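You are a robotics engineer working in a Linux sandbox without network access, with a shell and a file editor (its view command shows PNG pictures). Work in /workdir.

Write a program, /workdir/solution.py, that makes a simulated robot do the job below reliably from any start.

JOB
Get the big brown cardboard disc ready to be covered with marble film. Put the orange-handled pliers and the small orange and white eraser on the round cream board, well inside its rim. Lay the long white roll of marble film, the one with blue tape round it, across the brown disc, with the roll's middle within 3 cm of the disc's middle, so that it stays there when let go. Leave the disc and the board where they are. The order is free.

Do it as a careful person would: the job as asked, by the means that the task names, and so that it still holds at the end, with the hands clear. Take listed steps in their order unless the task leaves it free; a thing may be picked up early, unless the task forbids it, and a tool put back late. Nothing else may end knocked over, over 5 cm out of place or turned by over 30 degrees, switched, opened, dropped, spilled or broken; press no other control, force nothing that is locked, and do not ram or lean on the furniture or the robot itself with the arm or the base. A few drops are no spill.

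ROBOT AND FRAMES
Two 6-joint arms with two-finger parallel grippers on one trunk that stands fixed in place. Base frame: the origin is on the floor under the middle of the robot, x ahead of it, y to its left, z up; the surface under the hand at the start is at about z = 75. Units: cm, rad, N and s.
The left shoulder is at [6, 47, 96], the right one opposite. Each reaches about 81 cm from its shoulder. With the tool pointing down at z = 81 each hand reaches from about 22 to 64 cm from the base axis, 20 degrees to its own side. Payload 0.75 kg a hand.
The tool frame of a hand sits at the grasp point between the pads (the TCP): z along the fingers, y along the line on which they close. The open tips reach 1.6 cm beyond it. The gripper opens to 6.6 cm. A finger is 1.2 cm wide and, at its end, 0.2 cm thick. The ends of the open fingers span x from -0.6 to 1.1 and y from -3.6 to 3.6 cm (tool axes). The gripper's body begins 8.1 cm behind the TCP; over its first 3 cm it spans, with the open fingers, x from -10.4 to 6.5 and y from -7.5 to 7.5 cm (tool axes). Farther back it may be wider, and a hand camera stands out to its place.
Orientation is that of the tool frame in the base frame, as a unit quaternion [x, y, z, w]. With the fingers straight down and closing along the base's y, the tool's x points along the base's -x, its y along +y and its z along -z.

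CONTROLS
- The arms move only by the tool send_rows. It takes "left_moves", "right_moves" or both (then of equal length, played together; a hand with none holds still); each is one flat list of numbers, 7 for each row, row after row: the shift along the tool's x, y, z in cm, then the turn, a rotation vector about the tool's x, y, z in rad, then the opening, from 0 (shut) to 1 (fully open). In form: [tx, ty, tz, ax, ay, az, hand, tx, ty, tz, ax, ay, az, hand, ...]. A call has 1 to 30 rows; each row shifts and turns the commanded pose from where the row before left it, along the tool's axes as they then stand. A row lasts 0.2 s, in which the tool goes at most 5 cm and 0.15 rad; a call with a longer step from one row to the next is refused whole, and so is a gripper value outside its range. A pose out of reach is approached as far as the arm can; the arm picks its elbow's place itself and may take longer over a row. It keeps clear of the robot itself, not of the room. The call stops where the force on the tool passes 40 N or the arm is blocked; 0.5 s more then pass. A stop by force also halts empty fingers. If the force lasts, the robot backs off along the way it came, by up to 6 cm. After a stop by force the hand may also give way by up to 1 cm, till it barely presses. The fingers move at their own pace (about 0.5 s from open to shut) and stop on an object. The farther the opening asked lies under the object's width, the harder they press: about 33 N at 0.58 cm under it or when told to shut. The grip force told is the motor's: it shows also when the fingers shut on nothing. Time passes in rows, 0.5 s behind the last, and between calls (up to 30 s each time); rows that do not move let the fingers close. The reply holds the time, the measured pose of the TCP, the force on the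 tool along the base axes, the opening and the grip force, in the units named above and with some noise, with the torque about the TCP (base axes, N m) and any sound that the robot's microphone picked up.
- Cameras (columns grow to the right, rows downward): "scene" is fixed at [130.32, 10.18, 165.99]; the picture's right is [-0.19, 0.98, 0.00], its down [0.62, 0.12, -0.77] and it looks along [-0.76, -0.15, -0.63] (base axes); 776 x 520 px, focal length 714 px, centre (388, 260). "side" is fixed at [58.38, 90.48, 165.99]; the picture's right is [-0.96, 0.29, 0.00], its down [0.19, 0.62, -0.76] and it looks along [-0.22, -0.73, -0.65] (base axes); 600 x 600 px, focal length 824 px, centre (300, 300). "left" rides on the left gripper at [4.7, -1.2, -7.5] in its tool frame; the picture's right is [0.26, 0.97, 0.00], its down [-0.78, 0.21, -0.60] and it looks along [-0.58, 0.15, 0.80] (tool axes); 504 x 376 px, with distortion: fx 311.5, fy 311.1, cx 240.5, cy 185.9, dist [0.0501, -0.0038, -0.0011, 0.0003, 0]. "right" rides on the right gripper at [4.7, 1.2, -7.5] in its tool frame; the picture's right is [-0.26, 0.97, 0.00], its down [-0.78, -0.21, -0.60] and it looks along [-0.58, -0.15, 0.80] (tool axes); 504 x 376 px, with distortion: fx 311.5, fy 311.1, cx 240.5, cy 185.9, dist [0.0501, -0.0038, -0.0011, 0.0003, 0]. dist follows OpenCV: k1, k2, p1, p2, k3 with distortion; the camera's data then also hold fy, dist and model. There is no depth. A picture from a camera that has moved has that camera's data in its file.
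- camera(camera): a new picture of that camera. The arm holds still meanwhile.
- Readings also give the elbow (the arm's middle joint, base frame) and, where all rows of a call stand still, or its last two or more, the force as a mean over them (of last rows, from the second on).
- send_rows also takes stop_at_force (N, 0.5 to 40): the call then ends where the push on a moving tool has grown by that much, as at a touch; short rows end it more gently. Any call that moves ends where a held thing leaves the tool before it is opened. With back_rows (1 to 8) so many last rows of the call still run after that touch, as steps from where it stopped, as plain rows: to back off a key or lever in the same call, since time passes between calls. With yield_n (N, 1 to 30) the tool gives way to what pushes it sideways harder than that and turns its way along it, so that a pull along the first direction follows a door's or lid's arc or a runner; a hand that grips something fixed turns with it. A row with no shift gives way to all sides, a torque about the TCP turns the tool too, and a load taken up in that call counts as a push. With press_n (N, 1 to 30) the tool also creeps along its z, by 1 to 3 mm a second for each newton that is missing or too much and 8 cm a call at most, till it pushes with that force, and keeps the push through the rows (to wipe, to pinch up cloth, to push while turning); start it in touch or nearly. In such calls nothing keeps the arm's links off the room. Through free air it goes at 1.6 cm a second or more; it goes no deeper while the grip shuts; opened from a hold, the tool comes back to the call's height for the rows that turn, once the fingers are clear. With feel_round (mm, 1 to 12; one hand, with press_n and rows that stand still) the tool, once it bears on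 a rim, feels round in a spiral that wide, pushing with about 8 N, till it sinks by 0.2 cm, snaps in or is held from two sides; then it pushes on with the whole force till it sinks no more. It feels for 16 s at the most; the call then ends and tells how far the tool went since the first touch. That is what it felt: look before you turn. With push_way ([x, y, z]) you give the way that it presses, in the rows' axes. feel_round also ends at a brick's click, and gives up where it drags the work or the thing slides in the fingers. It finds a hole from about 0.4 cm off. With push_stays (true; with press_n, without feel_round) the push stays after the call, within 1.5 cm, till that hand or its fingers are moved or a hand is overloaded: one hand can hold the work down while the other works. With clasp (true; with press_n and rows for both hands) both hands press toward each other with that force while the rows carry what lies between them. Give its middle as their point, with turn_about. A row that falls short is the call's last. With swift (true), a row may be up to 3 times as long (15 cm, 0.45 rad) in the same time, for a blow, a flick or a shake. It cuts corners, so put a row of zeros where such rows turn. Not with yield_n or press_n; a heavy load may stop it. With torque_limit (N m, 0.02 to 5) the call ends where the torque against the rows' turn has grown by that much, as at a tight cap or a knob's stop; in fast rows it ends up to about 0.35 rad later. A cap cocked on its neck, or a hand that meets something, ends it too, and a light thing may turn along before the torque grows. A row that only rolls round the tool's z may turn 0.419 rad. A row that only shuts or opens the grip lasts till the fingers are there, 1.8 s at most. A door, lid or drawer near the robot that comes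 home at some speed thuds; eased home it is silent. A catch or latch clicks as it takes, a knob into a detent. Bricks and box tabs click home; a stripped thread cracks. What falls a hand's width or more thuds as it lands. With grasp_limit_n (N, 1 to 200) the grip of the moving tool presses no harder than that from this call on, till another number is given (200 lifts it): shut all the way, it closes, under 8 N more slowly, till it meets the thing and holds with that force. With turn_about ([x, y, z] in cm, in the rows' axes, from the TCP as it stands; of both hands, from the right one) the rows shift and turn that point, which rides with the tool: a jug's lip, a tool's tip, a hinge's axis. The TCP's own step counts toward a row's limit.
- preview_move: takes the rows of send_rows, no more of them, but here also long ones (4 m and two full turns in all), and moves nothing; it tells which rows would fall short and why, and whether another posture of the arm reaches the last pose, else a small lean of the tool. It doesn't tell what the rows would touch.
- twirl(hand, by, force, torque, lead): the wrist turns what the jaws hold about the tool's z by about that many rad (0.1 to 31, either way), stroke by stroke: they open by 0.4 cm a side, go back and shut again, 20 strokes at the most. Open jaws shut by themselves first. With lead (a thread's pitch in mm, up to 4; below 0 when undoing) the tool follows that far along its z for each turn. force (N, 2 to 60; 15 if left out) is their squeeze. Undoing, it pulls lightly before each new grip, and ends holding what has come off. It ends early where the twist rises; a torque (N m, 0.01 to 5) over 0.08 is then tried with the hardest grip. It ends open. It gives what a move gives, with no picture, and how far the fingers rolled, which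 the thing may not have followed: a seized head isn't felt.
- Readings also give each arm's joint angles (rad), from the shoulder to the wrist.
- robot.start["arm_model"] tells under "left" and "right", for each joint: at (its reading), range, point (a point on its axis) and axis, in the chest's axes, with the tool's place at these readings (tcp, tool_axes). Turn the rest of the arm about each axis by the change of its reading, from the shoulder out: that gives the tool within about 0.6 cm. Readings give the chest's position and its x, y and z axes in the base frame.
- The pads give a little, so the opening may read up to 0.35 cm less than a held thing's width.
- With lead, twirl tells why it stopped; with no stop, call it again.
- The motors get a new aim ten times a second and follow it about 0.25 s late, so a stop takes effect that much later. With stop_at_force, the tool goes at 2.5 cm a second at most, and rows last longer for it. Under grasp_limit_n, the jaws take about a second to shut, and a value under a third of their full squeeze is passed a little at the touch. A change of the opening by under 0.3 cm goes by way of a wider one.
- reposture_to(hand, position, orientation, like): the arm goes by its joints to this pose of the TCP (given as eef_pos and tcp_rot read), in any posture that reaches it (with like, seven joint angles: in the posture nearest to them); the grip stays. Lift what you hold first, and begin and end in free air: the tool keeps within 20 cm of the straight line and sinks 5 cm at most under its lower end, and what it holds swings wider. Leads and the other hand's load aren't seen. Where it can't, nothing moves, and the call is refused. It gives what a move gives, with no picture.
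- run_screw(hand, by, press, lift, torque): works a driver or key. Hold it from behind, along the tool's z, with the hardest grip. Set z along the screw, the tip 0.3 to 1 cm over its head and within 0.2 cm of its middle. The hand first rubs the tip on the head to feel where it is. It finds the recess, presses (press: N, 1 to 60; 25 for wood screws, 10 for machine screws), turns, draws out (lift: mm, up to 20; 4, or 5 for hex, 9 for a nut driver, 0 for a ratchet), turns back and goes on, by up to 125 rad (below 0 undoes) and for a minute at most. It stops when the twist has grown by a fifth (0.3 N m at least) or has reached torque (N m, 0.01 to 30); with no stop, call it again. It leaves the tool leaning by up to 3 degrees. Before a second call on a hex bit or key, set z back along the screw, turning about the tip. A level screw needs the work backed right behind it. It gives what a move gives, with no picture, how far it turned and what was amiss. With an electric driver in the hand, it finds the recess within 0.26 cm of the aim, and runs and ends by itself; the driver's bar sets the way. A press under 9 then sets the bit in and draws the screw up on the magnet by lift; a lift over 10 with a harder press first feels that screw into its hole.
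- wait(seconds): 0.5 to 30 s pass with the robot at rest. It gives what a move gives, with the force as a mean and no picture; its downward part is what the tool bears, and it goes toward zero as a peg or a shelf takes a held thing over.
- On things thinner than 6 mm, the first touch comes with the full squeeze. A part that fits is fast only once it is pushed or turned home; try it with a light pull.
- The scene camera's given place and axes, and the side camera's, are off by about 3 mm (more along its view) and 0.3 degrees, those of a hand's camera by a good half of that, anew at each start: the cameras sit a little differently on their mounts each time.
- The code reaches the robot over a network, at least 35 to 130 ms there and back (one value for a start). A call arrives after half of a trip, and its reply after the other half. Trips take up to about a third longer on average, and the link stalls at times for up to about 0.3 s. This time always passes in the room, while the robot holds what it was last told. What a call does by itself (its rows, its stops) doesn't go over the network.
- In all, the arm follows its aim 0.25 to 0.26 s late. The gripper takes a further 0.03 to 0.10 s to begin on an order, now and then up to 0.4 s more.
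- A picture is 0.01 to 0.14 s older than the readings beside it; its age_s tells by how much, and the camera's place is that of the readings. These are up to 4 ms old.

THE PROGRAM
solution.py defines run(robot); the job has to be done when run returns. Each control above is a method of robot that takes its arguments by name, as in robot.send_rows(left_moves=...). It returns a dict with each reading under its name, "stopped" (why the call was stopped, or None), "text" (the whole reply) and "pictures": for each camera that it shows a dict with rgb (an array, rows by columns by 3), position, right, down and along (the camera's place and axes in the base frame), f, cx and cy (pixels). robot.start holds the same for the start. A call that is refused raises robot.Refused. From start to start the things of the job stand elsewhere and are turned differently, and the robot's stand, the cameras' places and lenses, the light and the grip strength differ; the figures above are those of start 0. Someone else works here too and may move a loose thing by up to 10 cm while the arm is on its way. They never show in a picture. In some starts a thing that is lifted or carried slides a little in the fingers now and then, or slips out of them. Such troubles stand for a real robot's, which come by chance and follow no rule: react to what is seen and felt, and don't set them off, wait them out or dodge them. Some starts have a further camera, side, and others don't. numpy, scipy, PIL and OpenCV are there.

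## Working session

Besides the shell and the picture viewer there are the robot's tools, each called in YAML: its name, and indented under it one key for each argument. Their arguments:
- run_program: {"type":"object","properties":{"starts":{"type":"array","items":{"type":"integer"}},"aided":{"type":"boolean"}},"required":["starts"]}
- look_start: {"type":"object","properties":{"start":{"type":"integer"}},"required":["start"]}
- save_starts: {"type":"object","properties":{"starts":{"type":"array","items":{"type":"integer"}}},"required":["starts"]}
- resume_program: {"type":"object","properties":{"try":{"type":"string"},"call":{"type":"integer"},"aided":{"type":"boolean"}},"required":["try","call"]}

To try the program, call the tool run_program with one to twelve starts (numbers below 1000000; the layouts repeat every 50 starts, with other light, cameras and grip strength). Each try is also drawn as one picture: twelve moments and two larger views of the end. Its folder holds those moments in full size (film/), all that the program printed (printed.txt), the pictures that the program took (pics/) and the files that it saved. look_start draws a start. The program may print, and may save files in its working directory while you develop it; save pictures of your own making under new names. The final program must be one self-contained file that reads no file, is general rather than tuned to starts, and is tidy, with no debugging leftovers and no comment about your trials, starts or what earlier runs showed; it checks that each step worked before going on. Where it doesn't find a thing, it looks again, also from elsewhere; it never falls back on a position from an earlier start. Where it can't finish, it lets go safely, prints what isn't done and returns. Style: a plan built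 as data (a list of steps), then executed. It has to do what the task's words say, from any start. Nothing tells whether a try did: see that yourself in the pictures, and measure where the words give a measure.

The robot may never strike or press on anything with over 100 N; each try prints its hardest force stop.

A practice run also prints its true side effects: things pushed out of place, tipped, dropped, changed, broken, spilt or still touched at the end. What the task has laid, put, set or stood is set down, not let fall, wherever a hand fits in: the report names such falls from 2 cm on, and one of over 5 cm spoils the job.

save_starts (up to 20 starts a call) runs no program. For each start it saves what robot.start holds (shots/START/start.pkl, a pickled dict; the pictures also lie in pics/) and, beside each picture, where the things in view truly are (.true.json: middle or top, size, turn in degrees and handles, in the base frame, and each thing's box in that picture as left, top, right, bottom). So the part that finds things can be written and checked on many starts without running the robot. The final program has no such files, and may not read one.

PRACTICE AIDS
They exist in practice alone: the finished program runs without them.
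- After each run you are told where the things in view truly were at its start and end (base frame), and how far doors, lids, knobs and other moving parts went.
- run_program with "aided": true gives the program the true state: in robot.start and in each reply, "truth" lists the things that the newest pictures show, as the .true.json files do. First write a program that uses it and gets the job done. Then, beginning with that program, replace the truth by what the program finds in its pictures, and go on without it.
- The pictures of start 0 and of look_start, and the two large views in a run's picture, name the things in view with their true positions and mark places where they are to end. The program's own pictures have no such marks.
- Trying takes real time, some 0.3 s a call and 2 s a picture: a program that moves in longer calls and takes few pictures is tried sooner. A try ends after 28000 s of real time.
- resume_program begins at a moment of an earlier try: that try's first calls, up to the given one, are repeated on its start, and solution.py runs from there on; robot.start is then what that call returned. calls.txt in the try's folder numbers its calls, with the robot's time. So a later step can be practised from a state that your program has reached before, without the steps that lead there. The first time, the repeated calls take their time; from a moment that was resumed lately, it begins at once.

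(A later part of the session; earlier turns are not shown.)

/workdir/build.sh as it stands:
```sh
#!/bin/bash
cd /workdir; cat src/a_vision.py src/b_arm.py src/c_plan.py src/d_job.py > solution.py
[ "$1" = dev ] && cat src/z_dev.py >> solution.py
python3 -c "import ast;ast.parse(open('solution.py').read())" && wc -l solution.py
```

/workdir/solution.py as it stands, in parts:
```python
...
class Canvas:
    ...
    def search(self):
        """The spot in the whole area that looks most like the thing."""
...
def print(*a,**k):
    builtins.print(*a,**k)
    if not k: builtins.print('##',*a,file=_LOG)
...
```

run_program:
  starts: [130,60,67,66,119,100,106,107,111,118,114,103]

```text
start 130: the program ran to its end; ended at 215 s after 152 calls; force stops 0; side effects: none; picture: runs/021_start130/film.png
truly, at the start (base frame, cm): eraser middle [45.3, -15.5, 75.9], turned -90.0 degrees; cream board top [37.4, 13.2, 75.2], turned -89.0 degrees; pliers middle [40.1, -20.0, 76.0], turned -90.0 degrees; taped marble film roll middle [58.5, -9.6, 77.1], turned -90.0 degrees; brown cardboard disc top [41.0, -20.0, 75.3], turned -90.0 degrees; pliers handle middle [42.5, -17.9, 76.0], turned to -0.0 degrees (shut 0.0, open 22.0); cream board disc middle [37.3, 11.1, 75.1], turned -89.0 degrees; cardboard disc middle [41.0, -20.0, 75.2], turned -90.0 degrees; plain cardboard petal middle [55.4, 27.5, 75.1], turned -76.0 degrees; mirror tray middle [54.0, 41.2, 75.9], turned -87.0 degrees; mirror piece middle [56.7, 41.2, 75.5], turned -4.0 degrees; glue gun stand middle [59.3, -44.3, 76.6], turned to -0.0 degrees (shut 0.0, open 135.0); plain cardboard petal middle [69.4, 27.8, 75.1], turned -98.0 degrees; paste dish middle [65.5, 36.7, 76.6],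 turned -90.0 degrees; glue gun switch middle [62.5, -52.8, 83.9], slid to -0.0 (shut 0.0, open 0.9); glue gun middle [63.1, -50.4, 77.8], turned 124.0 degrees
truly, at the end (base frame, cm): eraser middle [40.6, 8.2, 75.7], turned -120.0 degrees; cream board top [37.4, 13.2, 75.2], turned -89.0 degrees; pliers middle [32.8, 10.0, 75.9], turned -88.0 degrees; taped marble film roll middle [41.3, -18.6, 77.4], turned -99.0 degrees; brown cardboard disc top [41.1, -19.9, 75.3], turned -90.0 degrees; pliers handle middle [35.2, 12.1, 75.8], turned to 0.0 degrees (shut 0.0, open 22.0); cream board disc middle [37.4, 11.1, 75.1], turned -89.0 degrees; cardboard disc middle [41.1, -19.8, 75.2], turned -90.0 degrees
truly, parts that move: pliers handle turns from 0 (shut) to 22 (open) degrees: -0 at the start, -0 to -0 on the way, 0 at the end; glue gun stand turns from 0 (shut) to 135 (open) degrees: -0 at the start, -0 to -0 on the way, -0 at the end; glue gun switch slides from 0 (shut) to 9 (open) mm: -0 at the start, -0 to -0 on the way, -0 at the end; glue gun trigger turns from 0 (shut) to 16 (open) degrees: -0 at the start, -0 to -0 on the way, -0 at the end
pliers onto the cream board: right hand, from (41.0, -20.2) at 91 deg to (34.0, 10.0) at 90 deg
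eraser onto the cream board: right hand, from (45.3, -14.5) at 91 deg to (41.1, 8.4) at 60 deg
film roll onto the brown disc: right hand, from (58.6, -9.6) at 90 deg to (40.9, -20.1) at 80 deg
All steps are done.

start 60: the program ran to its end; ended at 348 s after 257 calls; force stops 0; side effects: none; picture: runs/021_start60/film.png
truly, at the start (base frame, cm): eraser middle [35.3, -15.5, 75.9], turned -90.0 degrees; cream board top [25.0, 13.8, 75.2], turned -83.0 degrees; pliers middle [30.1, -20.0, 76.0], turned -90.0 degrees; taped marble film roll middle [62.3, -7.9, 77.1], turned -90.0 degrees; brown cardboard disc top [31.0, -20.0, 75.3], turned -90.0 degrees; pliers handle middle [32.5, -17.9, 76.0], turned to -0.0 degrees (shut 0.0, open 22.0); cardboard disc middle [31.0, -20.0, 75.2], turned -90.0 degrees; cream board disc middle [25.2, 11.7, 75.1], turned -83.0 degrees; glue gun stand middle [49.3, -44.3, 76.6], turned to -0.0 degrees (shut 0.0, open 135.0); glue gun switch middle [52.5, -52.8, 83.9], slid to -0.0 (shut 0.0, open 0.9); glue gun middle [53.1, -50.4, 77.8], turned 124.0 degrees; loaded glue stick middle [55.3, -53.7, 86.8], turned 124.0 degrees; plain cardboard petal middle [45.4, 27.5, 75.1], turned -76.0 degrees; glue gun trigger middle [53.9, -51.6, 79.4], turned to -0.0 degrees (shut 0.0, open 16.0); mirror piece middle [42.0, 35.9, 75.5], turned -1.0 degrees; mirror piece middle [44.9, 36.2, 75.5], turned 34.0 degrees
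truly, at the end (base frame, cm): eraser middle [24.4, 8.1, 75.7], turned -61.0 degrees; cream board top [25.0, 13.8, 75.2], turned -83.0 degrees; pliers middle [28.3, 12.8, 75.9], turned -59.0 degrees; taped marble film roll middle [30.6, -20.2, 77.4], turned -105.0 degrees; brown cardboard disc top [30.7, -20.4, 75.3], turned -90.0 degrees; cream board disc middle [25.2, 11.7, 75.1], turned -83.0 degrees; pliers handle middle [29.3, 15.8, 75.8], turned to 0.0 degrees (shut 0.0, open 22.0); cardboard disc middle [30.7, -20.3, 75.2], turned -90.0 degrees
truly, parts that move: pliers handle turns from 0 (shut) to 22 (open) degrees: -0 at the start, -0 to 0.1 on the way, 0 at the end; glue gun stand turns from 0 (shut) to 135 (open) degrees: -0 at the start, -0 to -0 on the way, -0 at the end; glue gun switch slides from 0 (shut) to 9 (open) mm: -0 at the start, -0 to -0 on the way, -0 at the end; glue gun trigger turns from 0 (shut) to 16 (open) degrees: -0 at the start, -0 to -0 on the way, -0 at the end
pliers onto the cream board: right hand, from (31.9, -19.7) at 91 deg to (29.5, 9.9) at 60 deg
Looking again, because the right arm was stopped: stopped in row 8 (right hand): the held thing left the tool; the commanded pose is now the measured one.
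pliers onto the cream board: right hand, from (31.6, -20.2) at 104 deg to (30.3, 12.3) at 105 deg
Looking again, because the right arm was stopped: stopped in row 17 (right hand): the held thing left the tool; the commanded pose is now the measured one.
pliers onto the cream board: left hand, from (28.6, -11.5) at 106 deg to (30.1, 13.7) at 120 deg
eraser onto the cream board: right hand, from (36.0, -14.1) at 94 deg to (24.9, 8.6) at 120 deg
film roll onto the brown disc: right hand, from (63.1, -7.3) at 90 deg to (51.8, -9.4) at 90 deg
film roll onto the brown disc: right hand, from (51.5, -9.2) at 92 deg to (31.7, -19.5) at 72 deg
All steps are done.

start 67: the program ran to its end; ended at 273 s after 198 calls; force stops 0; side effects: none; picture: runs/021_start67/film.png
truly, at the start (base frame, cm): eraser middle [35.3, -15.5, 75.9], turned -90.0 degrees; cream board top [31.0, 10.7, 75.2], turned 180.0 degrees; pliers middle [30.1, -20.0, 76.0], turned -90.0 degrees; taped marble film roll middle [59.1, -8.0, 77.1], turned -90.0 degrees; brown cardboard disc top [31.0, -20.0, 75.3], turned -90.0 degrees; pliers handle middle [32.5, -17.9, 76.0], turned to -0.0 degrees (shut 0.0, open 22.0); cardboard disc middle [31.0, -20.0, 75.2], turned -90.0 degrees; cream board disc middle [28.9, 10.8, 75.1], turned 180.0 degrees; glue gun stand middle [49.3, -44.3, 76.6], turned to -0.0 degrees (shut 0.0, open 135.0); loaded glue stick middle [55.3, -53.7, 86.8], turned 124.0 degrees; glue gun middle [53.1, -50.4, 77.8], turned 124.0 degrees; plain cardboard petal middle [45.4, 27.5, 75.1], turned -76.0 degrees; glue gun trigger middle [53.9, -51.6, 79.4], turned to -0.0 degrees (shut 0.0, open 16.0)
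truly, at the end (base frame, cm): eraser middle [33.2, 9.4, 75.7], turned -120.0 degrees; cream board top [31.0, 10.7, 75.2], turned 180.0 degrees; pliers middle [25.2, 9.1, 75.9], turned -75.0 degrees; taped marble film roll middle [30.8, -19.5, 77.4], turned -103.0 degrees; brown cardboard disc top [31.1, -19.9, 75.3], turned -90.0 degrees; pliers handle middle [27.0, 11.7, 75.8], turned to 0.0 degrees (shut 0.0, open 22.0); cardboard disc middle [31.1, -19.8, 75.2], turned -90.0 degrees; cream board disc middle [28.9, 10.8, 75.1], turned 180.0 degrees
truly, parts that move: pliers handle turns from 0 (shut) to 22 (open) degrees: -0 at the start, -0 to -0 on the way, 0 at the end; glue gun stand turns from 0 (shut) to 135 (open) degrees: -0 at the start, -0 to -0 on the way, -0 at the end; glue gun trigger turns from 0 (shut) to 16 (open) degrees: -0 at the start, -0 to -0 on the way, -0 at the end
pliers onto the cream board: right hand, from (30.2, -19.7) at 90 deg to (26.0, 9.3) at 105 deg
eraser onto the cream board: right hand, from (34.7, -13.9) at 92 deg to (33.4, 9.9) at 60 deg
film roll onto the brown disc: right hand, from (58.8, -7.6) at 89 deg to (50.7, -11.1) at 89 deg
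film roll onto the brown disc: right hand, from (50.6, -11.3) at 89 deg to (30.4, -19.2) at 76 deg
All steps are done.

start 66: the program ran to its end; ended at 260 s after 195 calls; force stops 0; side effects: none; picture: runs/021_start66/film.png
truly, at the start (base frame, cm): eraser middle [40.3, -15.5, 75.9], turned -90.0 degrees; cream board top [34.0, 16.0, 75.2], turned -90.0 degrees; pliers middle [35.1, -20.0, 76.0], turned -90.0 degrees; taped marble film roll middle [61.1, -4.1, 77.1], turned -90.0 degrees; brown cardboard disc top [36.0, -20.0, 75.3], turned -90.0 degrees; cream board disc middle [33.9, 13.9, 75.1], turned -90.0 degrees; pliers handle middle [37.5, -17.9, 76.0], turned to -0.0 degrees (shut 0.0, open 22.0); cardboard disc middle [36.0, -20.0, 75.2], turned -90.0 degrees; plain cardboard petal middle [50.4, 27.5, 75.1], turned -76.0 degrees; mirror piece middle [47.0, 35.9, 75.5], turned -1.0 degrees; glue gun stand middle [54.3, -44.3, 76.6], turned to -0.0 degrees (shut 0.0, open 135.0); mirror piece middle [47.3, 38.0, 75.5], turned -7.0 degrees; mirror piece middle [45.6, 40.0, 75.5], turned -44.0 degrees; mirror piece middle [49.2, 39.3, 75.5], turned 46.0 degrees; glue gun switch middle [57.5, -52.8, 83.9], slid to -0.0 (shut 0.0, open 0.9); loaded glue stick middle [60.3, -53.7, 86.8], turned 124.0 degrees
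truly, at the end (base frame, cm): eraser middle [35.8, 10.2, 75.7], turned -121.0 degrees; cream board top [34.0, 16.0, 75.2], turned -90.0 degrees; pliers middle [28.7, 13.8, 75.9], turned -92.0 degrees; taped marble film roll middle [36.1, -20.0, 77.4], turned -95.0 degrees; brown cardboard disc top [36.0, -20.0, 75.3], turned -90.0 degrees; pliers handle middle [31.2, 15.8, 75.8], turned to 0.0 degrees (shut 0.0, open 22.0); cream board disc middle [33.9, 13.9, 75.1], turned -90.0 degrees; cardboard disc middle [36.0, -20.0, 75.2], turned -90.0 degrees
truly, parts that move: pliers handle turns from 0 (shut) to 22 (open) degrees: -0 at the start, -0 to -0 on the way, 0 at the end; glue gun stand turns from 0 (shut) to 135 (open) degrees: -0 at the start, -0 to -0 on the way, -0 at the end; glue gun switch slides from 0 (shut) to 9 (open) mm: -0 at the start, -0 to -0 on the way, -0 at the end; glue gun trigger turns from 0 (shut) to 16 (open) degrees: -0 at the start, -0 to -0 on the way, -0 at the end
pliers onto the cream board: right hand, from (36.0, -20.8) at 91 deg to (29.9, 12.6) at 90 deg
eraser onto the cream board: right hand, from (40.3, -14.7) at 92 deg to (36.6, 10.2) at 60 deg
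film roll onto the brown disc: right hand, from (61.4, -4.2) at 90 deg to (56.1, -10.2) at 90 deg
film roll onto the brown disc: right hand, from (56.1, -9.8) at 91 deg to (36.1, -20.2) at 84 deg
All steps are done.

start 119: the program ran to its end; ended at 360 s after 275 calls; force stops 0; side effects: none; picture: runs/021_start119/film.png
truly, at the start (base frame, cm): eraser middle [45.3, -10.5, 75.9], turned -90.0 degrees; cream board top [34.4, 18.1, 75.2], turned -10.0 degrees; pliers middle [40.1, -15.0, 76.0], turned -90.0 degrees; taped marble film roll middle [60.2, -9.9, 77.1], turned -90.0 degrees; brown cardboard disc top [41.0, -15.0, 75.3], turned -90.0 degrees; pliers handle middle [42.5, -12.9, 76.0], turned to -0.0 degrees (shut 0.0, open 22.0); cardboard disc middle [41.0, -15.0, 75.2], turned -90.0 degrees; cream board disc middle [36.5, 17.7, 75.1], turned -10.0 degrees; plain cardboard petal middle [55.4, 32.5, 75.1], turned -76.0 degrees
truly, at the end (base frame, cm): eraser middle [31.9, 16.4, 75.7], turned -90.0 degrees; cream board top [34.5, 18.1, 75.2], turned -10.0 degrees; pliers middle [38.2, 18.0, 75.9], turned -90.0 degrees; taped marble film roll middle [40.8, -14.6, 77.3], turned -100.0 degrees; brown cardboard disc top [41.0, -14.9, 75.3], turned -90.0 degrees; cream board disc middle [36.5, 17.7, 75.1], turned -10.0 degrees; pliers handle middle [40.6, 20.0, 75.8], turned to 0.0 degrees (shut 0.0, open 22.0); cardboard disc middle [41.0, -14.9, 75.2], turned -90.0 degrees
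truly, parts that move: pliers handle turns from 0 (shut) to 22 (open) degrees: -0 at the start, -0 to -0 on the way, 0 at the end; glue gun stand turns from 0 (shut) to 135 (open) degrees: -0 at the start, -0 to -0 on the way, -0 at the end; glue gun trigger turns from 0 (shut) to 16 (open) degrees: -0 at the start, -0 to -0 on the way, -0 at the end
pliers onto the cream board: right hand, from (41.2, -14.7) at 91 deg to (34.5, -0.7) at 91 deg
pliers onto the cream board: left hand, from (34.4, -1.4) at 95 deg to (39.2, 18.3) at 90 deg
Looking again, because the left arm was stopped: stopped in row 2 (left hand): the held thing left the tool; the commanded pose is now the measured one.
pliers onto the cream board: left hand, from (34.5, -1.6) at 96 deg to (39.3, 18.3) at 90 deg
eraser onto the cream board: right hand, from (45.5, -9.0) at 93 deg to (34.5, 3.0) at 93 deg
eraser onto the cream board: left hand, from (34.4, 3.0) at 96 deg to (31.8, 18.3) at 90 deg
film roll onto the brown disc: right hand, from (60.3, -9.4) at 90 deg to (41.4, -14.1) at 80 deg
All steps are done.

start 100: the program ran to its end; ended at 278 s after 195 calls; force stops 0; side effects: none; picture: runs/021_start100/film.png
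truly, at the start (base frame, cm): eraser middle [40.3, -10.5, 75.9], turned -90.0 degrees; cream board top [31.3, 17.2, 75.2], turned 89.0 degrees; pliers middle [35.1, -15.0, 76.0], turned -90.0 degrees; taped marble film roll middle [60.0, -10.9, 77.1], turned -90.0 degrees; brown cardboard disc top [36.0, -15.0, 75.3], turned -90.0 degrees; cream board disc middle [31.4, 19.3, 75.1], turned 89.0 degrees; pliers handle middle [37.5, -12.9, 76.0], turned to -0.0 degrees (shut 0.0, open 22.0); cardboard disc middle [36.0, -15.0, 75.2], turned -90.0 degrees; plain cardboard petal middle [50.4, 32.5, 75.1], turned -76.0 degrees; glue gun stand middle [54.3, -39.3, 76.6], turned to -0.0 degrees (shut 0.0, open 135.0); loaded glue stick middle [60.3, -48.7, 86.8], turned 124.0 degrees; mirror piece middle [47.0, 40.9, 75.5], turned -1.0 degrees; glue gun middle [58.1, -45.4, 77.8], turned 124.0 degrees; mirror piece middle [49.9, 41.2, 75.5], turned 34.0 degrees; mirror piece middle [52.2, 40.9, 75.5], turned 29.0 degrees; glue gun trigger middle [58.9, -46.6, 79.4], turned to -0.0 degrees (shut 0.0, open 16.0)
truly, at the end (base frame, cm): eraser middle [28.4, 13.8, 75.7], turned -105.0 degrees; cream board top [31.3, 17.2, 75.2], turned 89.0 degrees; pliers middle [33.6, 19.7, 75.9], turned -88.0 degrees; taped marble film roll middle [37.0, -14.4, 77.4], turned -103.0 degrees; brown cardboard disc top [36.0, -14.9, 75.3], turned -90.0 degrees; cream board disc middle [31.4, 19.3, 75.1], turned 89.0 degrees; pliers handle middle [36.0, 21.9, 75.8], turned to 0.0 degrees (shut 0.0, open 22.0); cardboard disc middle [36.0, -14.9, 75.2], turned -90.0 degrees
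truly, parts that move: pliers handle turns from 0 (shut) to 22 (open) degrees: -0 at the start, -0 to -0 on the way, 0 at the end; glue gun stand turns from 0 (shut) to 135 (open) degrees: -0 at the start, -0 to -0 on the way, -0 at the end; glue gun trigger turns from 0 (shut) to 16 (open) degrees: -0 at the start, -0 to -0 on the way, -0 at the end
pliers onto the cream board: right hand, from (36.5, -15.7) at 91 deg to (33.9, 2.3) at 91 deg
pliers onto the cream board: left hand, from (34.1, 2.2) at 89 deg to (34.8, 18.5) at 90 deg
eraser onto the cream board: right hand, from (40.8, -9.8) at 91 deg to (29.2, 14.9) at 75 deg
film roll onto the brown disc: right hand, from (60.5, -11.2) at 90 deg to (36.6, -15.4) at 76 deg
All steps are done.

start 106: the program ran to its end; ended at 281 s after 197 calls; force stops 0; side effects: none; picture: runs/021_start106/film.png
truly, at the start (base frame, cm): eraser middle [35.3, -10.5, 75.9], turned -90.0 degrees; cream board top [27.9, 15.4, 75.2], turned 88.0 degrees; pliers middle [30.1, -15.0, 76.0], turned -90.0 degrees; taped marble film roll middle [57.3, 1.8, 77.1], turned -90.0 degrees; brown cardboard disc top [31.0, -15.0, 75.3], turned -90.0 degrees; cream board disc middle [28.1, 17.5, 75.1], turned 88.0 degrees; pliers handle middle [32.5, -12.9, 76.0], turned to -0.0 degrees (shut 0.0, open 22.0); cardboard disc middle [31.0, -15.0, 75.2], turned -90.0 degrees; plain cardboard petal middle [45.4, 32.5, 75.1], turned -76.0 degrees; mirror piece middle [42.0, 40.9, 75.5], turned -1.0 degrees; mirror piece middle [44.9, 41.2, 75.5], turned 34.0 degrees; mirror piece middle [47.2, 40.9, 75.5], turned 29.0 degrees; mirror piece middle [42.3, 43.0, 75.5], turned -7.0 degrees; glue gun stand middle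 [49.3, -39.3, 76.6], turned to -0.0 degrees (shut 0.0, open 135.0); mirror piece middle [40.6, 45.0, 75.5], turned -44.0 degrees; mirror piece middle [44.2, 44.3, 75.5], turned 46.0 degrees
truly, at the end (base frame, cm): eraser middle [24.0, 20.5, 75.7], turned -122.0 degrees; cream board top [27.9, 15.4, 75.2], turned 88.0 degrees; pliers middle [28.6, 15.2, 75.9], turned -121.0 degrees; taped marble film roll middle [31.5, -15.0, 77.4], turned -96.0 degrees; brown cardboard disc top [31.0, -15.0, 75.3], turned -90.0 degrees; cream board disc middle [28.1, 17.5, 75.1], turned 88.0 degrees; pliers handle middle [31.7, 15.7, 75.8], turned to 0.0 degrees (shut 0.0, open 22.0); cardboard disc middle [31.0, -15.0, 75.2], turned -90.0 degrees
truly, parts that move: pliers handle turns from 0 (shut) to 22 (open) degrees: -0 at the start, -0 to -0 on the way, 0 at the end; glue gun stand turns from 0 (shut) to 135 (open) degrees: -0 at the start, -0 to -0 on the way, -0 at the end; glue gun trigger turns from 0 (shut) to 16 (open) degrees: -0 at the start, -0 to -0 on the way, -0 at the end; glue gun switch slides from 0 (shut) to 9 (open) mm: -0 at the start, -0 to -0 on the way, -0 at the end
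pliers onto the cream board: right hand, from (31.7, -15.5) at 91 deg to (30.5, 14.6) at 60 deg
eraser onto the cream board: left hand, from (36.0, -9.4) at 92 deg to (25.7, 21.1) at 60 deg
film roll onto the brown disc: right hand, from (58.0, 1.9) at 90 deg to (51.8, -4.9) at 90 deg
film roll onto the brown disc: right hand, from (51.9, -4.4) at 91 deg to (31.8, -14.8) at 84 deg
All steps are done.

start 107: the program ran to its end; ended at 327 s after 236 calls; force stops 0; side effects: none; picture: runs/021_start107/film.png
truly, at the start (base frame, cm): eraser middle [35.3, -10.5, 75.9], turned -90.0 degrees; cream board top [32.9, 18.7, 75.3], turned -179.0 degrees; pliers middle [30.1, -15.0, 76.0], turned -90.0 degrees; taped marble film roll middle [57.8, 3.6, 77.1], turned -90.0 degrees; brown cardboard disc top [31.0, -15.0, 75.3], turned -90.0 degrees; pliers handle middle [32.5, -12.9, 76.0], turned to -0.0 degrees (shut 0.0, open 22.0); cardboard disc middle [31.0, -15.0, 75.2], turned -90.0 degrees; cream board disc middle [30.8, 18.8, 75.2], turned -179.0 degrees; glue gun stand middle [49.3, -39.3, 76.6], turned to -0.0 degrees (shut 0.0, open 135.0); plain cardboard petal middle [45.4, 32.5, 75.1], turned -76.0 degrees; glue gun middle [53.1, -45.4, 77.8], turned 124.0 degrees; loaded glue stick middle [55.3, -48.7, 86.8], turned 124.0 degrees
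truly, at the end (base frame, cm): eraser middle [26.4, 19.7, 75.8], turned -104.0 degrees; cream board top [33.0, 18.7, 75.3], turned -179.0 degrees; pliers middle [32.9, 18.1, 76.0], turned -104.0 degrees; taped marble film roll middle [31.7, -14.6, 77.4], turned -110.0 degrees; brown cardboard disc top [31.1, -15.0, 75.3], turned -90.0 degrees; cream board disc middle [30.9, 18.7, 75.2], turned -179.0 degrees; cardboard disc middle [31.1, -15.0, 75.2], turned -90.0 degrees; pliers handle middle [35.7, 19.5, 76.0], turned to 0.0 degrees (shut 0.0, open 22.0)
truly, parts that move: pliers handle turns from 0 (shut) to 22 (open) degrees: -0 at the start, -0 to -0 on the way, 0 at the end; glue gun stand turns from 0 (shut) to 135 (open) degrees: -0 at the start, -0 to -0 on the way, -0 at the end; glue gun trigger turns from 0 (shut) to 16 (open) degrees: -0 at the start, -0 to -0 on the way, -0 at the end
pliers onto the cream board: right hand, from (30.3, -15.6) at 91 deg to (36.3, 8.4) at 71 deg
pliers onto the cream board: left hand, from (36.8, 8.0) at 72 deg to (33.3, 17.5) at 75 deg
eraser onto the cream board: left hand, from (34.7, -9.7) at 92 deg to (26.2, 19.8) at 75 deg
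film roll onto the brown disc: right hand, from (57.4, 3.3) at 90 deg to (50.7, -5.1) at 90 deg
film roll onto the brown disc: right hand, from (51.0, -5.2) at 90 deg to (30.7, -15.2) at 72 deg
All steps are done.

start 111: the program ran to its end; ended at 276 s after 205 calls; force stops 0; side effects: none; picture: runs/021_start111/film.png
truly, at the start (base frame, cm): eraser middle [40.3, -5.5, 75.9], turned -90.0 degrees; cream board top [30.6, 23.1, 75.2], turned -180.0 degrees; pliers middle [35.1, -10.0, 76.0], turned -90.0 degrees; taped marble film roll middle [59.5, 4.8, 77.1], turned -90.0 degrees; brown cardboard disc top [36.0, -10.0, 75.3], turned -90.0 degrees; pliers handle middle [37.5, -7.9, 76.0], turned to -0.0 degrees (shut 0.0, open 22.0); cardboard disc middle [36.0, -10.0, 75.2], turned -90.0 degrees; cream board disc middle [28.5, 23.2, 75.1], turned -180.0 degrees; plain cardboard petal middle [50.3, 37.5, 75.1], turned -76.0 degrees; mirror piece middle [47.0, 45.9, 75.5], turned -1.0 degrees; glue gun stand middle [54.3, -34.2, 76.6], turned to -0.0 degrees (shut 0.0, open 135.0); mirror piece middle [47.3, 48.0, 75.5], turned -7.0 degrees; mirror piece middle [45.6, 50.1, 75.5], turned -44.0 degrees; mirror piece middle [49.2, 49.3, 75.5], turned 46.0 degrees; mirror piece middle [46.5, 52.0, 75.5], turned -26.0 degrees; mirror tray middle [49.0, 51.2, 75.9], turned -87.0 degrees
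truly, at the end (base frame, cm): eraser middle [23.7, 21.4, 75.7], turned -106.0 degrees; cream board top [30.6, 23.1, 75.2], turned -179.0 degrees; pliers middle [30.1, 22.9, 75.9], turned -89.0 degrees; taped marble film roll middle [35.6, -9.9, 77.4], turned -96.0 degrees; brown cardboard disc top [36.0, -10.0, 75.3], turned -90.0 degrees; cream board disc middle [28.5, 23.1, 75.1], turned -179.0 degrees; pliers handle middle [32.5, 24.9, 75.8], turned to 0.0 degrees (shut 0.0, open 22.0); cardboard disc middle [36.0, -10.0, 75.2], turned -90.0 degrees
truly, parts that move: pliers handle turns from 0 (shut) to 22 (open) degrees: -0 at the start, -0 to -0 on the way, 0 at the end; glue gun stand turns from 0 (shut) to 135 (open) degrees: -0 at the start, -0 to -0 on the way, -0 at the end; glue gun trigger turns from 0 (shut) to 16 (open) degrees: -0 at the start, -0 to -0 on the way, -0 at the end
pliers onto the cream board: left hand, from (36.1, -9.3) at 91 deg to (31.5, 23.9) at 90 deg
eraser onto the cream board: left hand, from (40.4, -3.4) at 90 deg to (24.1, 23.9) at 75 deg
film roll onto the brown disc: left hand, from (59.6, 5.8) at 90 deg to (52.2, 7.4) at 100 deg
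film roll onto the brown disc: left hand, from (52.6, 7.1) at 99 deg to (36.2, -8.7) at 84 deg
All steps are done.

start 118: the program ran to its end; ended at 386 s after 288 calls; force stops 0; side effects: none; picture: runs/021_start118/film.png
truly, at the start (base frame, cm): eraser middle [40.3, -10.5, 75.9], turned -90.0 degrees; cream board top [38.2, 19.4, 75.3], turned -89.0 degrees; pliers middle [35.1, -15.0, 76.0], turned -90.0 degrees; taped marble film roll middle [61.6, 4.4, 77.1], turned -90.0 degrees; brown cardboard disc top [36.0, -15.0, 75.3], turned -90.0 degrees; cream board disc middle [38.1, 17.3, 75.2], turned -89.0 degrees; pliers handle middle [37.5, -12.9, 76.0], turned to -0.0 degrees (shut 0.0, open 22.0); cardboard disc middle [36.0, -15.0, 75.2], turned -90.0 degrees; plain cardboard petal middle [50.4, 32.5, 75.1], turned -76.0 degrees; mirror piece middle [47.0, 40.9, 75.5], turned -1.0 degrees; mirror piece middle [49.9, 41.2, 75.5], turned 34.0 degrees; mirror piece middle [47.3, 43.0, 75.5], turned -7.0 degrees; mirror piece middle [52.2, 40.9, 75.5], turned 29.0 degrees; mirror piece middle [45.6, 45.0, 75.5], turned -44.0 degrees; glue gun stand middle [54.3, -39.3, 76.6], turned to -0.0 degrees (shut 0.0, open 135.0)
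truly, at the end (base frame, cm): eraser middle [33.9, 16.5, 75.8], turned -105.0 degrees; cream board top [38.1, 19.6, 75.3], turned -89.0 degrees; pliers middle [40.7, 17.4, 76.0], turned -89.0 degrees; taped marble film roll middle [36.1, -14.7, 77.4], turned -120.0 degrees; brown cardboard disc top [35.9, -15.0, 75.3], turned -90.0 degrees; cardboard disc middle [35.9, -15.0, 75.2], turned -90.0 degrees; cream board disc middle [38.1, 17.5, 75.2], turned -89.0 degrees; pliers handle middle [43.1, 19.5, 76.0], turned to 0.0 degrees (shut 0.0, open 22.0)
truly, parts that move: pliers handle turns from 0 (shut) to 22 (open) degrees: -0 at the start, -0 to -0 on the way, 0 at the end; glue gun stand turns from 0 (shut) to 135 (open) degrees: -0 at the start, -0 to -0 on the way, -0 at the end; glue gun switch slides from 0 (shut) to 9 (open) mm: -0 at the start, -0 to -0 on the way, -0 at the end; glue gun trigger turns from 0 (shut) to 16 (open) degrees: -0 at the start, -0 to -0 on the way, -0 at the end
pliers onto the cream board: right hand, from (36.0, -15.5) at 91 deg to (34.0, 2.5) at 91 deg
pliers onto the cream board: left hand, from (34.1, 2.6) at 92 deg to (41.0, 17.2) at 90 deg
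eraser onto the cream board: right hand, from (40.3, -9.7) at 89 deg to (36.1, 6.3) at 69 deg
eraser onto the cream board: left hand, from (35.7, 6.1) at 68 deg to (34.2, 17.2) at 75 deg
film roll onto the brown disc: right hand, from (61.5, 4.3) at 90 deg to (56.0, -17.2) at 60 deg
film roll onto the brown disc: right hand, from (56.2, -17.2) at 60 deg to (35.9, -15.3) at 60 deg
All steps are done.

start 114: the program ran to its end; ended at 390 s after 281 calls; force stops 0; side effects: none; picture: runs/021_start114/film.png
truly, at the start (base frame, cm): eraser middle [40.3, -10.5, 75.9], turned -90.0 degrees; cream board top [33.1, 15.8, 75.2], turned 91.0 degrees; pliers middle [35.1, -15.0, 76.0], turned -90.0 degrees; taped marble film roll middle [53.6, 4.0, 77.1], turned -90.0 degrees; brown cardboard disc top [36.0, -15.0, 75.3], turned -90.0 degrees; pliers handle middle [37.5, -12.9, 76.0], turned to -0.0 degrees (shut 0.0, open 22.0); cardboard disc middle [36.0, -15.0, 75.2], turned -90.0 degrees; cream board disc middle [33.2, 17.9, 75.1], turned 91.0 degrees; glue gun stand middle [54.3, -39.3, 76.6], turned to -0.0 degrees (shut 0.0, open 135.0)
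truly, at the end (base frame, cm): eraser middle [27.9, 17.8, 75.7], turned -107.0 degrees; cream board top [33.2, 15.8, 75.2], turned 91.0 degrees; pliers middle [34.6, 16.7, 75.9], turned -107.0 degrees; taped marble film roll middle [36.0, -13.5, 77.4], turned -100.0 degrees; brown cardboard disc top [35.8, -14.8, 75.3], turned -90.0 degrees; cream board disc middle [33.2, 17.9, 75.1], turned 91.0 degrees; pliers handle middle [37.6, 17.9, 75.8], turned to 0.0 degrees (shut 0.0, open 22.0); cardboard disc middle [35.8, -14.8, 75.2], turned -90.0 degrees
truly, parts that move: pliers handle turns from 0 (shut) to 22 (open) degrees: -0 at the start, -0 to -0 on the way, 0 at the end; glue gun stand turns from 0 (shut) to 135 (open) degrees: -0 at the start, -0 to -0 on the way, -0 at the end; glue gun trigger turns from 0 (shut) to 16 (open) degrees: -0 at the start, -0 to -0 on the way, -0 at the end
pliers onto the cream board: right hand, from (36.0, -15.9) at 91 deg to (34.8, 2.1) at 71 deg
pliers onto the cream board: left hand, from (34.7, 2.4) at 71 deg to (35.1, 15.5) at 75 deg
Looking again, because the left arm was stopped: stopped in row 8 (left hand): the held thing left the tool; the commanded pose is now the measured one.
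pliers onto the cream board: left hand, from (34.4, 4.9) at 69 deg to (35.6, 16.3) at 75 deg
eraser onto the cream board: right hand, from (40.4, -9.9) at 88 deg to (38.9, 6.1) at 48 deg
eraser onto the cream board: left hand, from (38.8, 6.1) at 46 deg to (28.6, 18.7) at 75 deg
film roll onto the brown disc: left hand, from (53.5, 3.7) at 90 deg to (35.9, -15.2) at 80 deg
All steps are done.

start 103: the program ran to its end; ended at 313 s after 235 calls; force stops 0; side effects: none; picture: runs/021_start103/film.png
truly, at the start (base frame, cm): eraser middle [35.3, -10.5, 75.9], turned -90.0 degrees; cream board top [24.8, 17.8, 75.2], turned 93.0 degrees; pliers middle [30.1, -15.0, 76.0], turned -90.0 degrees; taped marble film roll middle [54.8, -8.2, 77.1], turned -90.0 degrees; brown cardboard disc top [31.0, -15.0, 75.3], turned -90.0 degrees; pliers handle middle [32.5, -12.9, 76.0], turned to -0.0 degrees (shut 0.0, open 22.0); cardboard disc middle [31.0, -15.0, 75.2], turned -90.0 degrees; cream board disc middle [24.8, 19.9, 75.1], turned 93.0 degrees; plain cardboard petal middle [45.4, 32.5, 75.1], turned -76.0 degrees; mirror piece middle [42.0, 40.9, 75.5], turned -1.0 degrees; glue gun stand middle [49.3, -39.3, 76.6], turned to -0.0 degrees (shut 0.0, open 135.0); mirror piece middle [44.9, 41.2, 75.5], turned 34.0 degrees; mirror piece middle [42.3, 43.0, 75.5], turned -7.0 degrees; mirror piece middle [47.2, 40.9, 75.5], turned 29.0 degrees; mirror piece middle [40.6, 45.0, 75.5], turned -44.0 degrees; glue gun switch middle [52.5, -47.8, 83.9], slid to -0.0 (shut 0.0, open 0.9)
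truly, at the end (base frame, cm): eraser middle [23.0, 23.7, 75.7], turned -120.0 degrees; cream board top [24.8, 17.8, 75.2], turned 93.0 degrees; pliers middle [28.0, 17.6, 75.9], turned -121.0 degrees; taped marble film roll middle [31.2, -14.8, 77.4], turned -93.0 degrees; brown cardboard disc top [30.9, -15.1, 75.3], turned -90.0 degrees; cream board disc middle [24.8, 19.9, 75.1], turned 93.0 degrees; pliers handle middle [31.2, 18.1, 75.8], turned to 0.0 degrees (shut 0.0, open 22.0); cardboard disc middle [30.9, -15.1, 75.2], turned -90.0 degrees
truly, parts that move: pliers handle turns from 0 (shut) to 22 (open) degrees: -0 at the start, -0 to -0 on the way, 0 at the end; glue gun stand turns from 0 (shut) to 135 (open) degrees: -0 at the start, -0 to -0 on the way, -0 at the end; glue gun switch slides from 0 (shut) to 9 (open) mm: -0 at the start, -0 to -0 on the way, -0 at the end; glue gun trigger turns from 0 (shut) to 16 (open) degrees: -0 at the start, -0 to -0 on the way, -0 at the end
pliers onto the cream board: right hand, from (30.2, -14.5) at 91 deg to (37.8, 7.5) at 51 deg
pliers onto the cream board: left hand, from (38.0, 6.6) at 56 deg to (27.2, 18.0) at 45 deg
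Looking again, because the left arm was stopped: stopped in row 7 (left hand): the held thing left the tool; the commanded pose is now the measured one.
pliers onto the cream board: left hand, from (38.0, 6.8) at 56 deg to (27.2, 18.0) at 60 deg
eraser onto the cream board: left hand, from (34.5, -8.8) at 89 deg to (23.9, 25.0) at 60 deg
film roll onto the brown disc: right hand, from (54.1, -7.5) at 90 deg to (30.3, -14.4) at 88 deg
All steps are done.
```

```bash
cd /workdir && rm -rf src_v5 && cp -r src src_v5 && ./build.sh && python3 - <<'E'
import ast,re,collections
s=open('solution.py').read(); t=ast.parse(s)
names=set()
for n in ast.walk(t):
    if isinstance(n,(ast.FunctionDef,ast.ClassDef)): names.add(n.name)
    if isinstance(n,ast.Name) and isinstance(n.ctx,ast.Store): names.add(n.id)
    if isinstance(n,ast.Attribute) and isinstance(n.ctx,ast.Store): names.add(n.attr)
    if isinstance(n,ast.arg): names.add(n.arg)
    if isinstance(n,ast.alias): names.add(n.asname or n.name)
print('once only:',[n for n in names if len(re.findall(r'\b'+re.escape(n)+r'\b',s))<2])
print('long lines:',[(i+1,len(l)) for i,l in enumerate(s.split('\n')) if len(l)>116])
print([l for l in s.split('\n') if re.search(r'open\(|imwrite|debug|trial|TODO|start \d',l)])
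E
./build.sh dev
```

```text
1305 solution.py
once only: ['__getitem__']
long lines: []
[]
1356 solution.py
```

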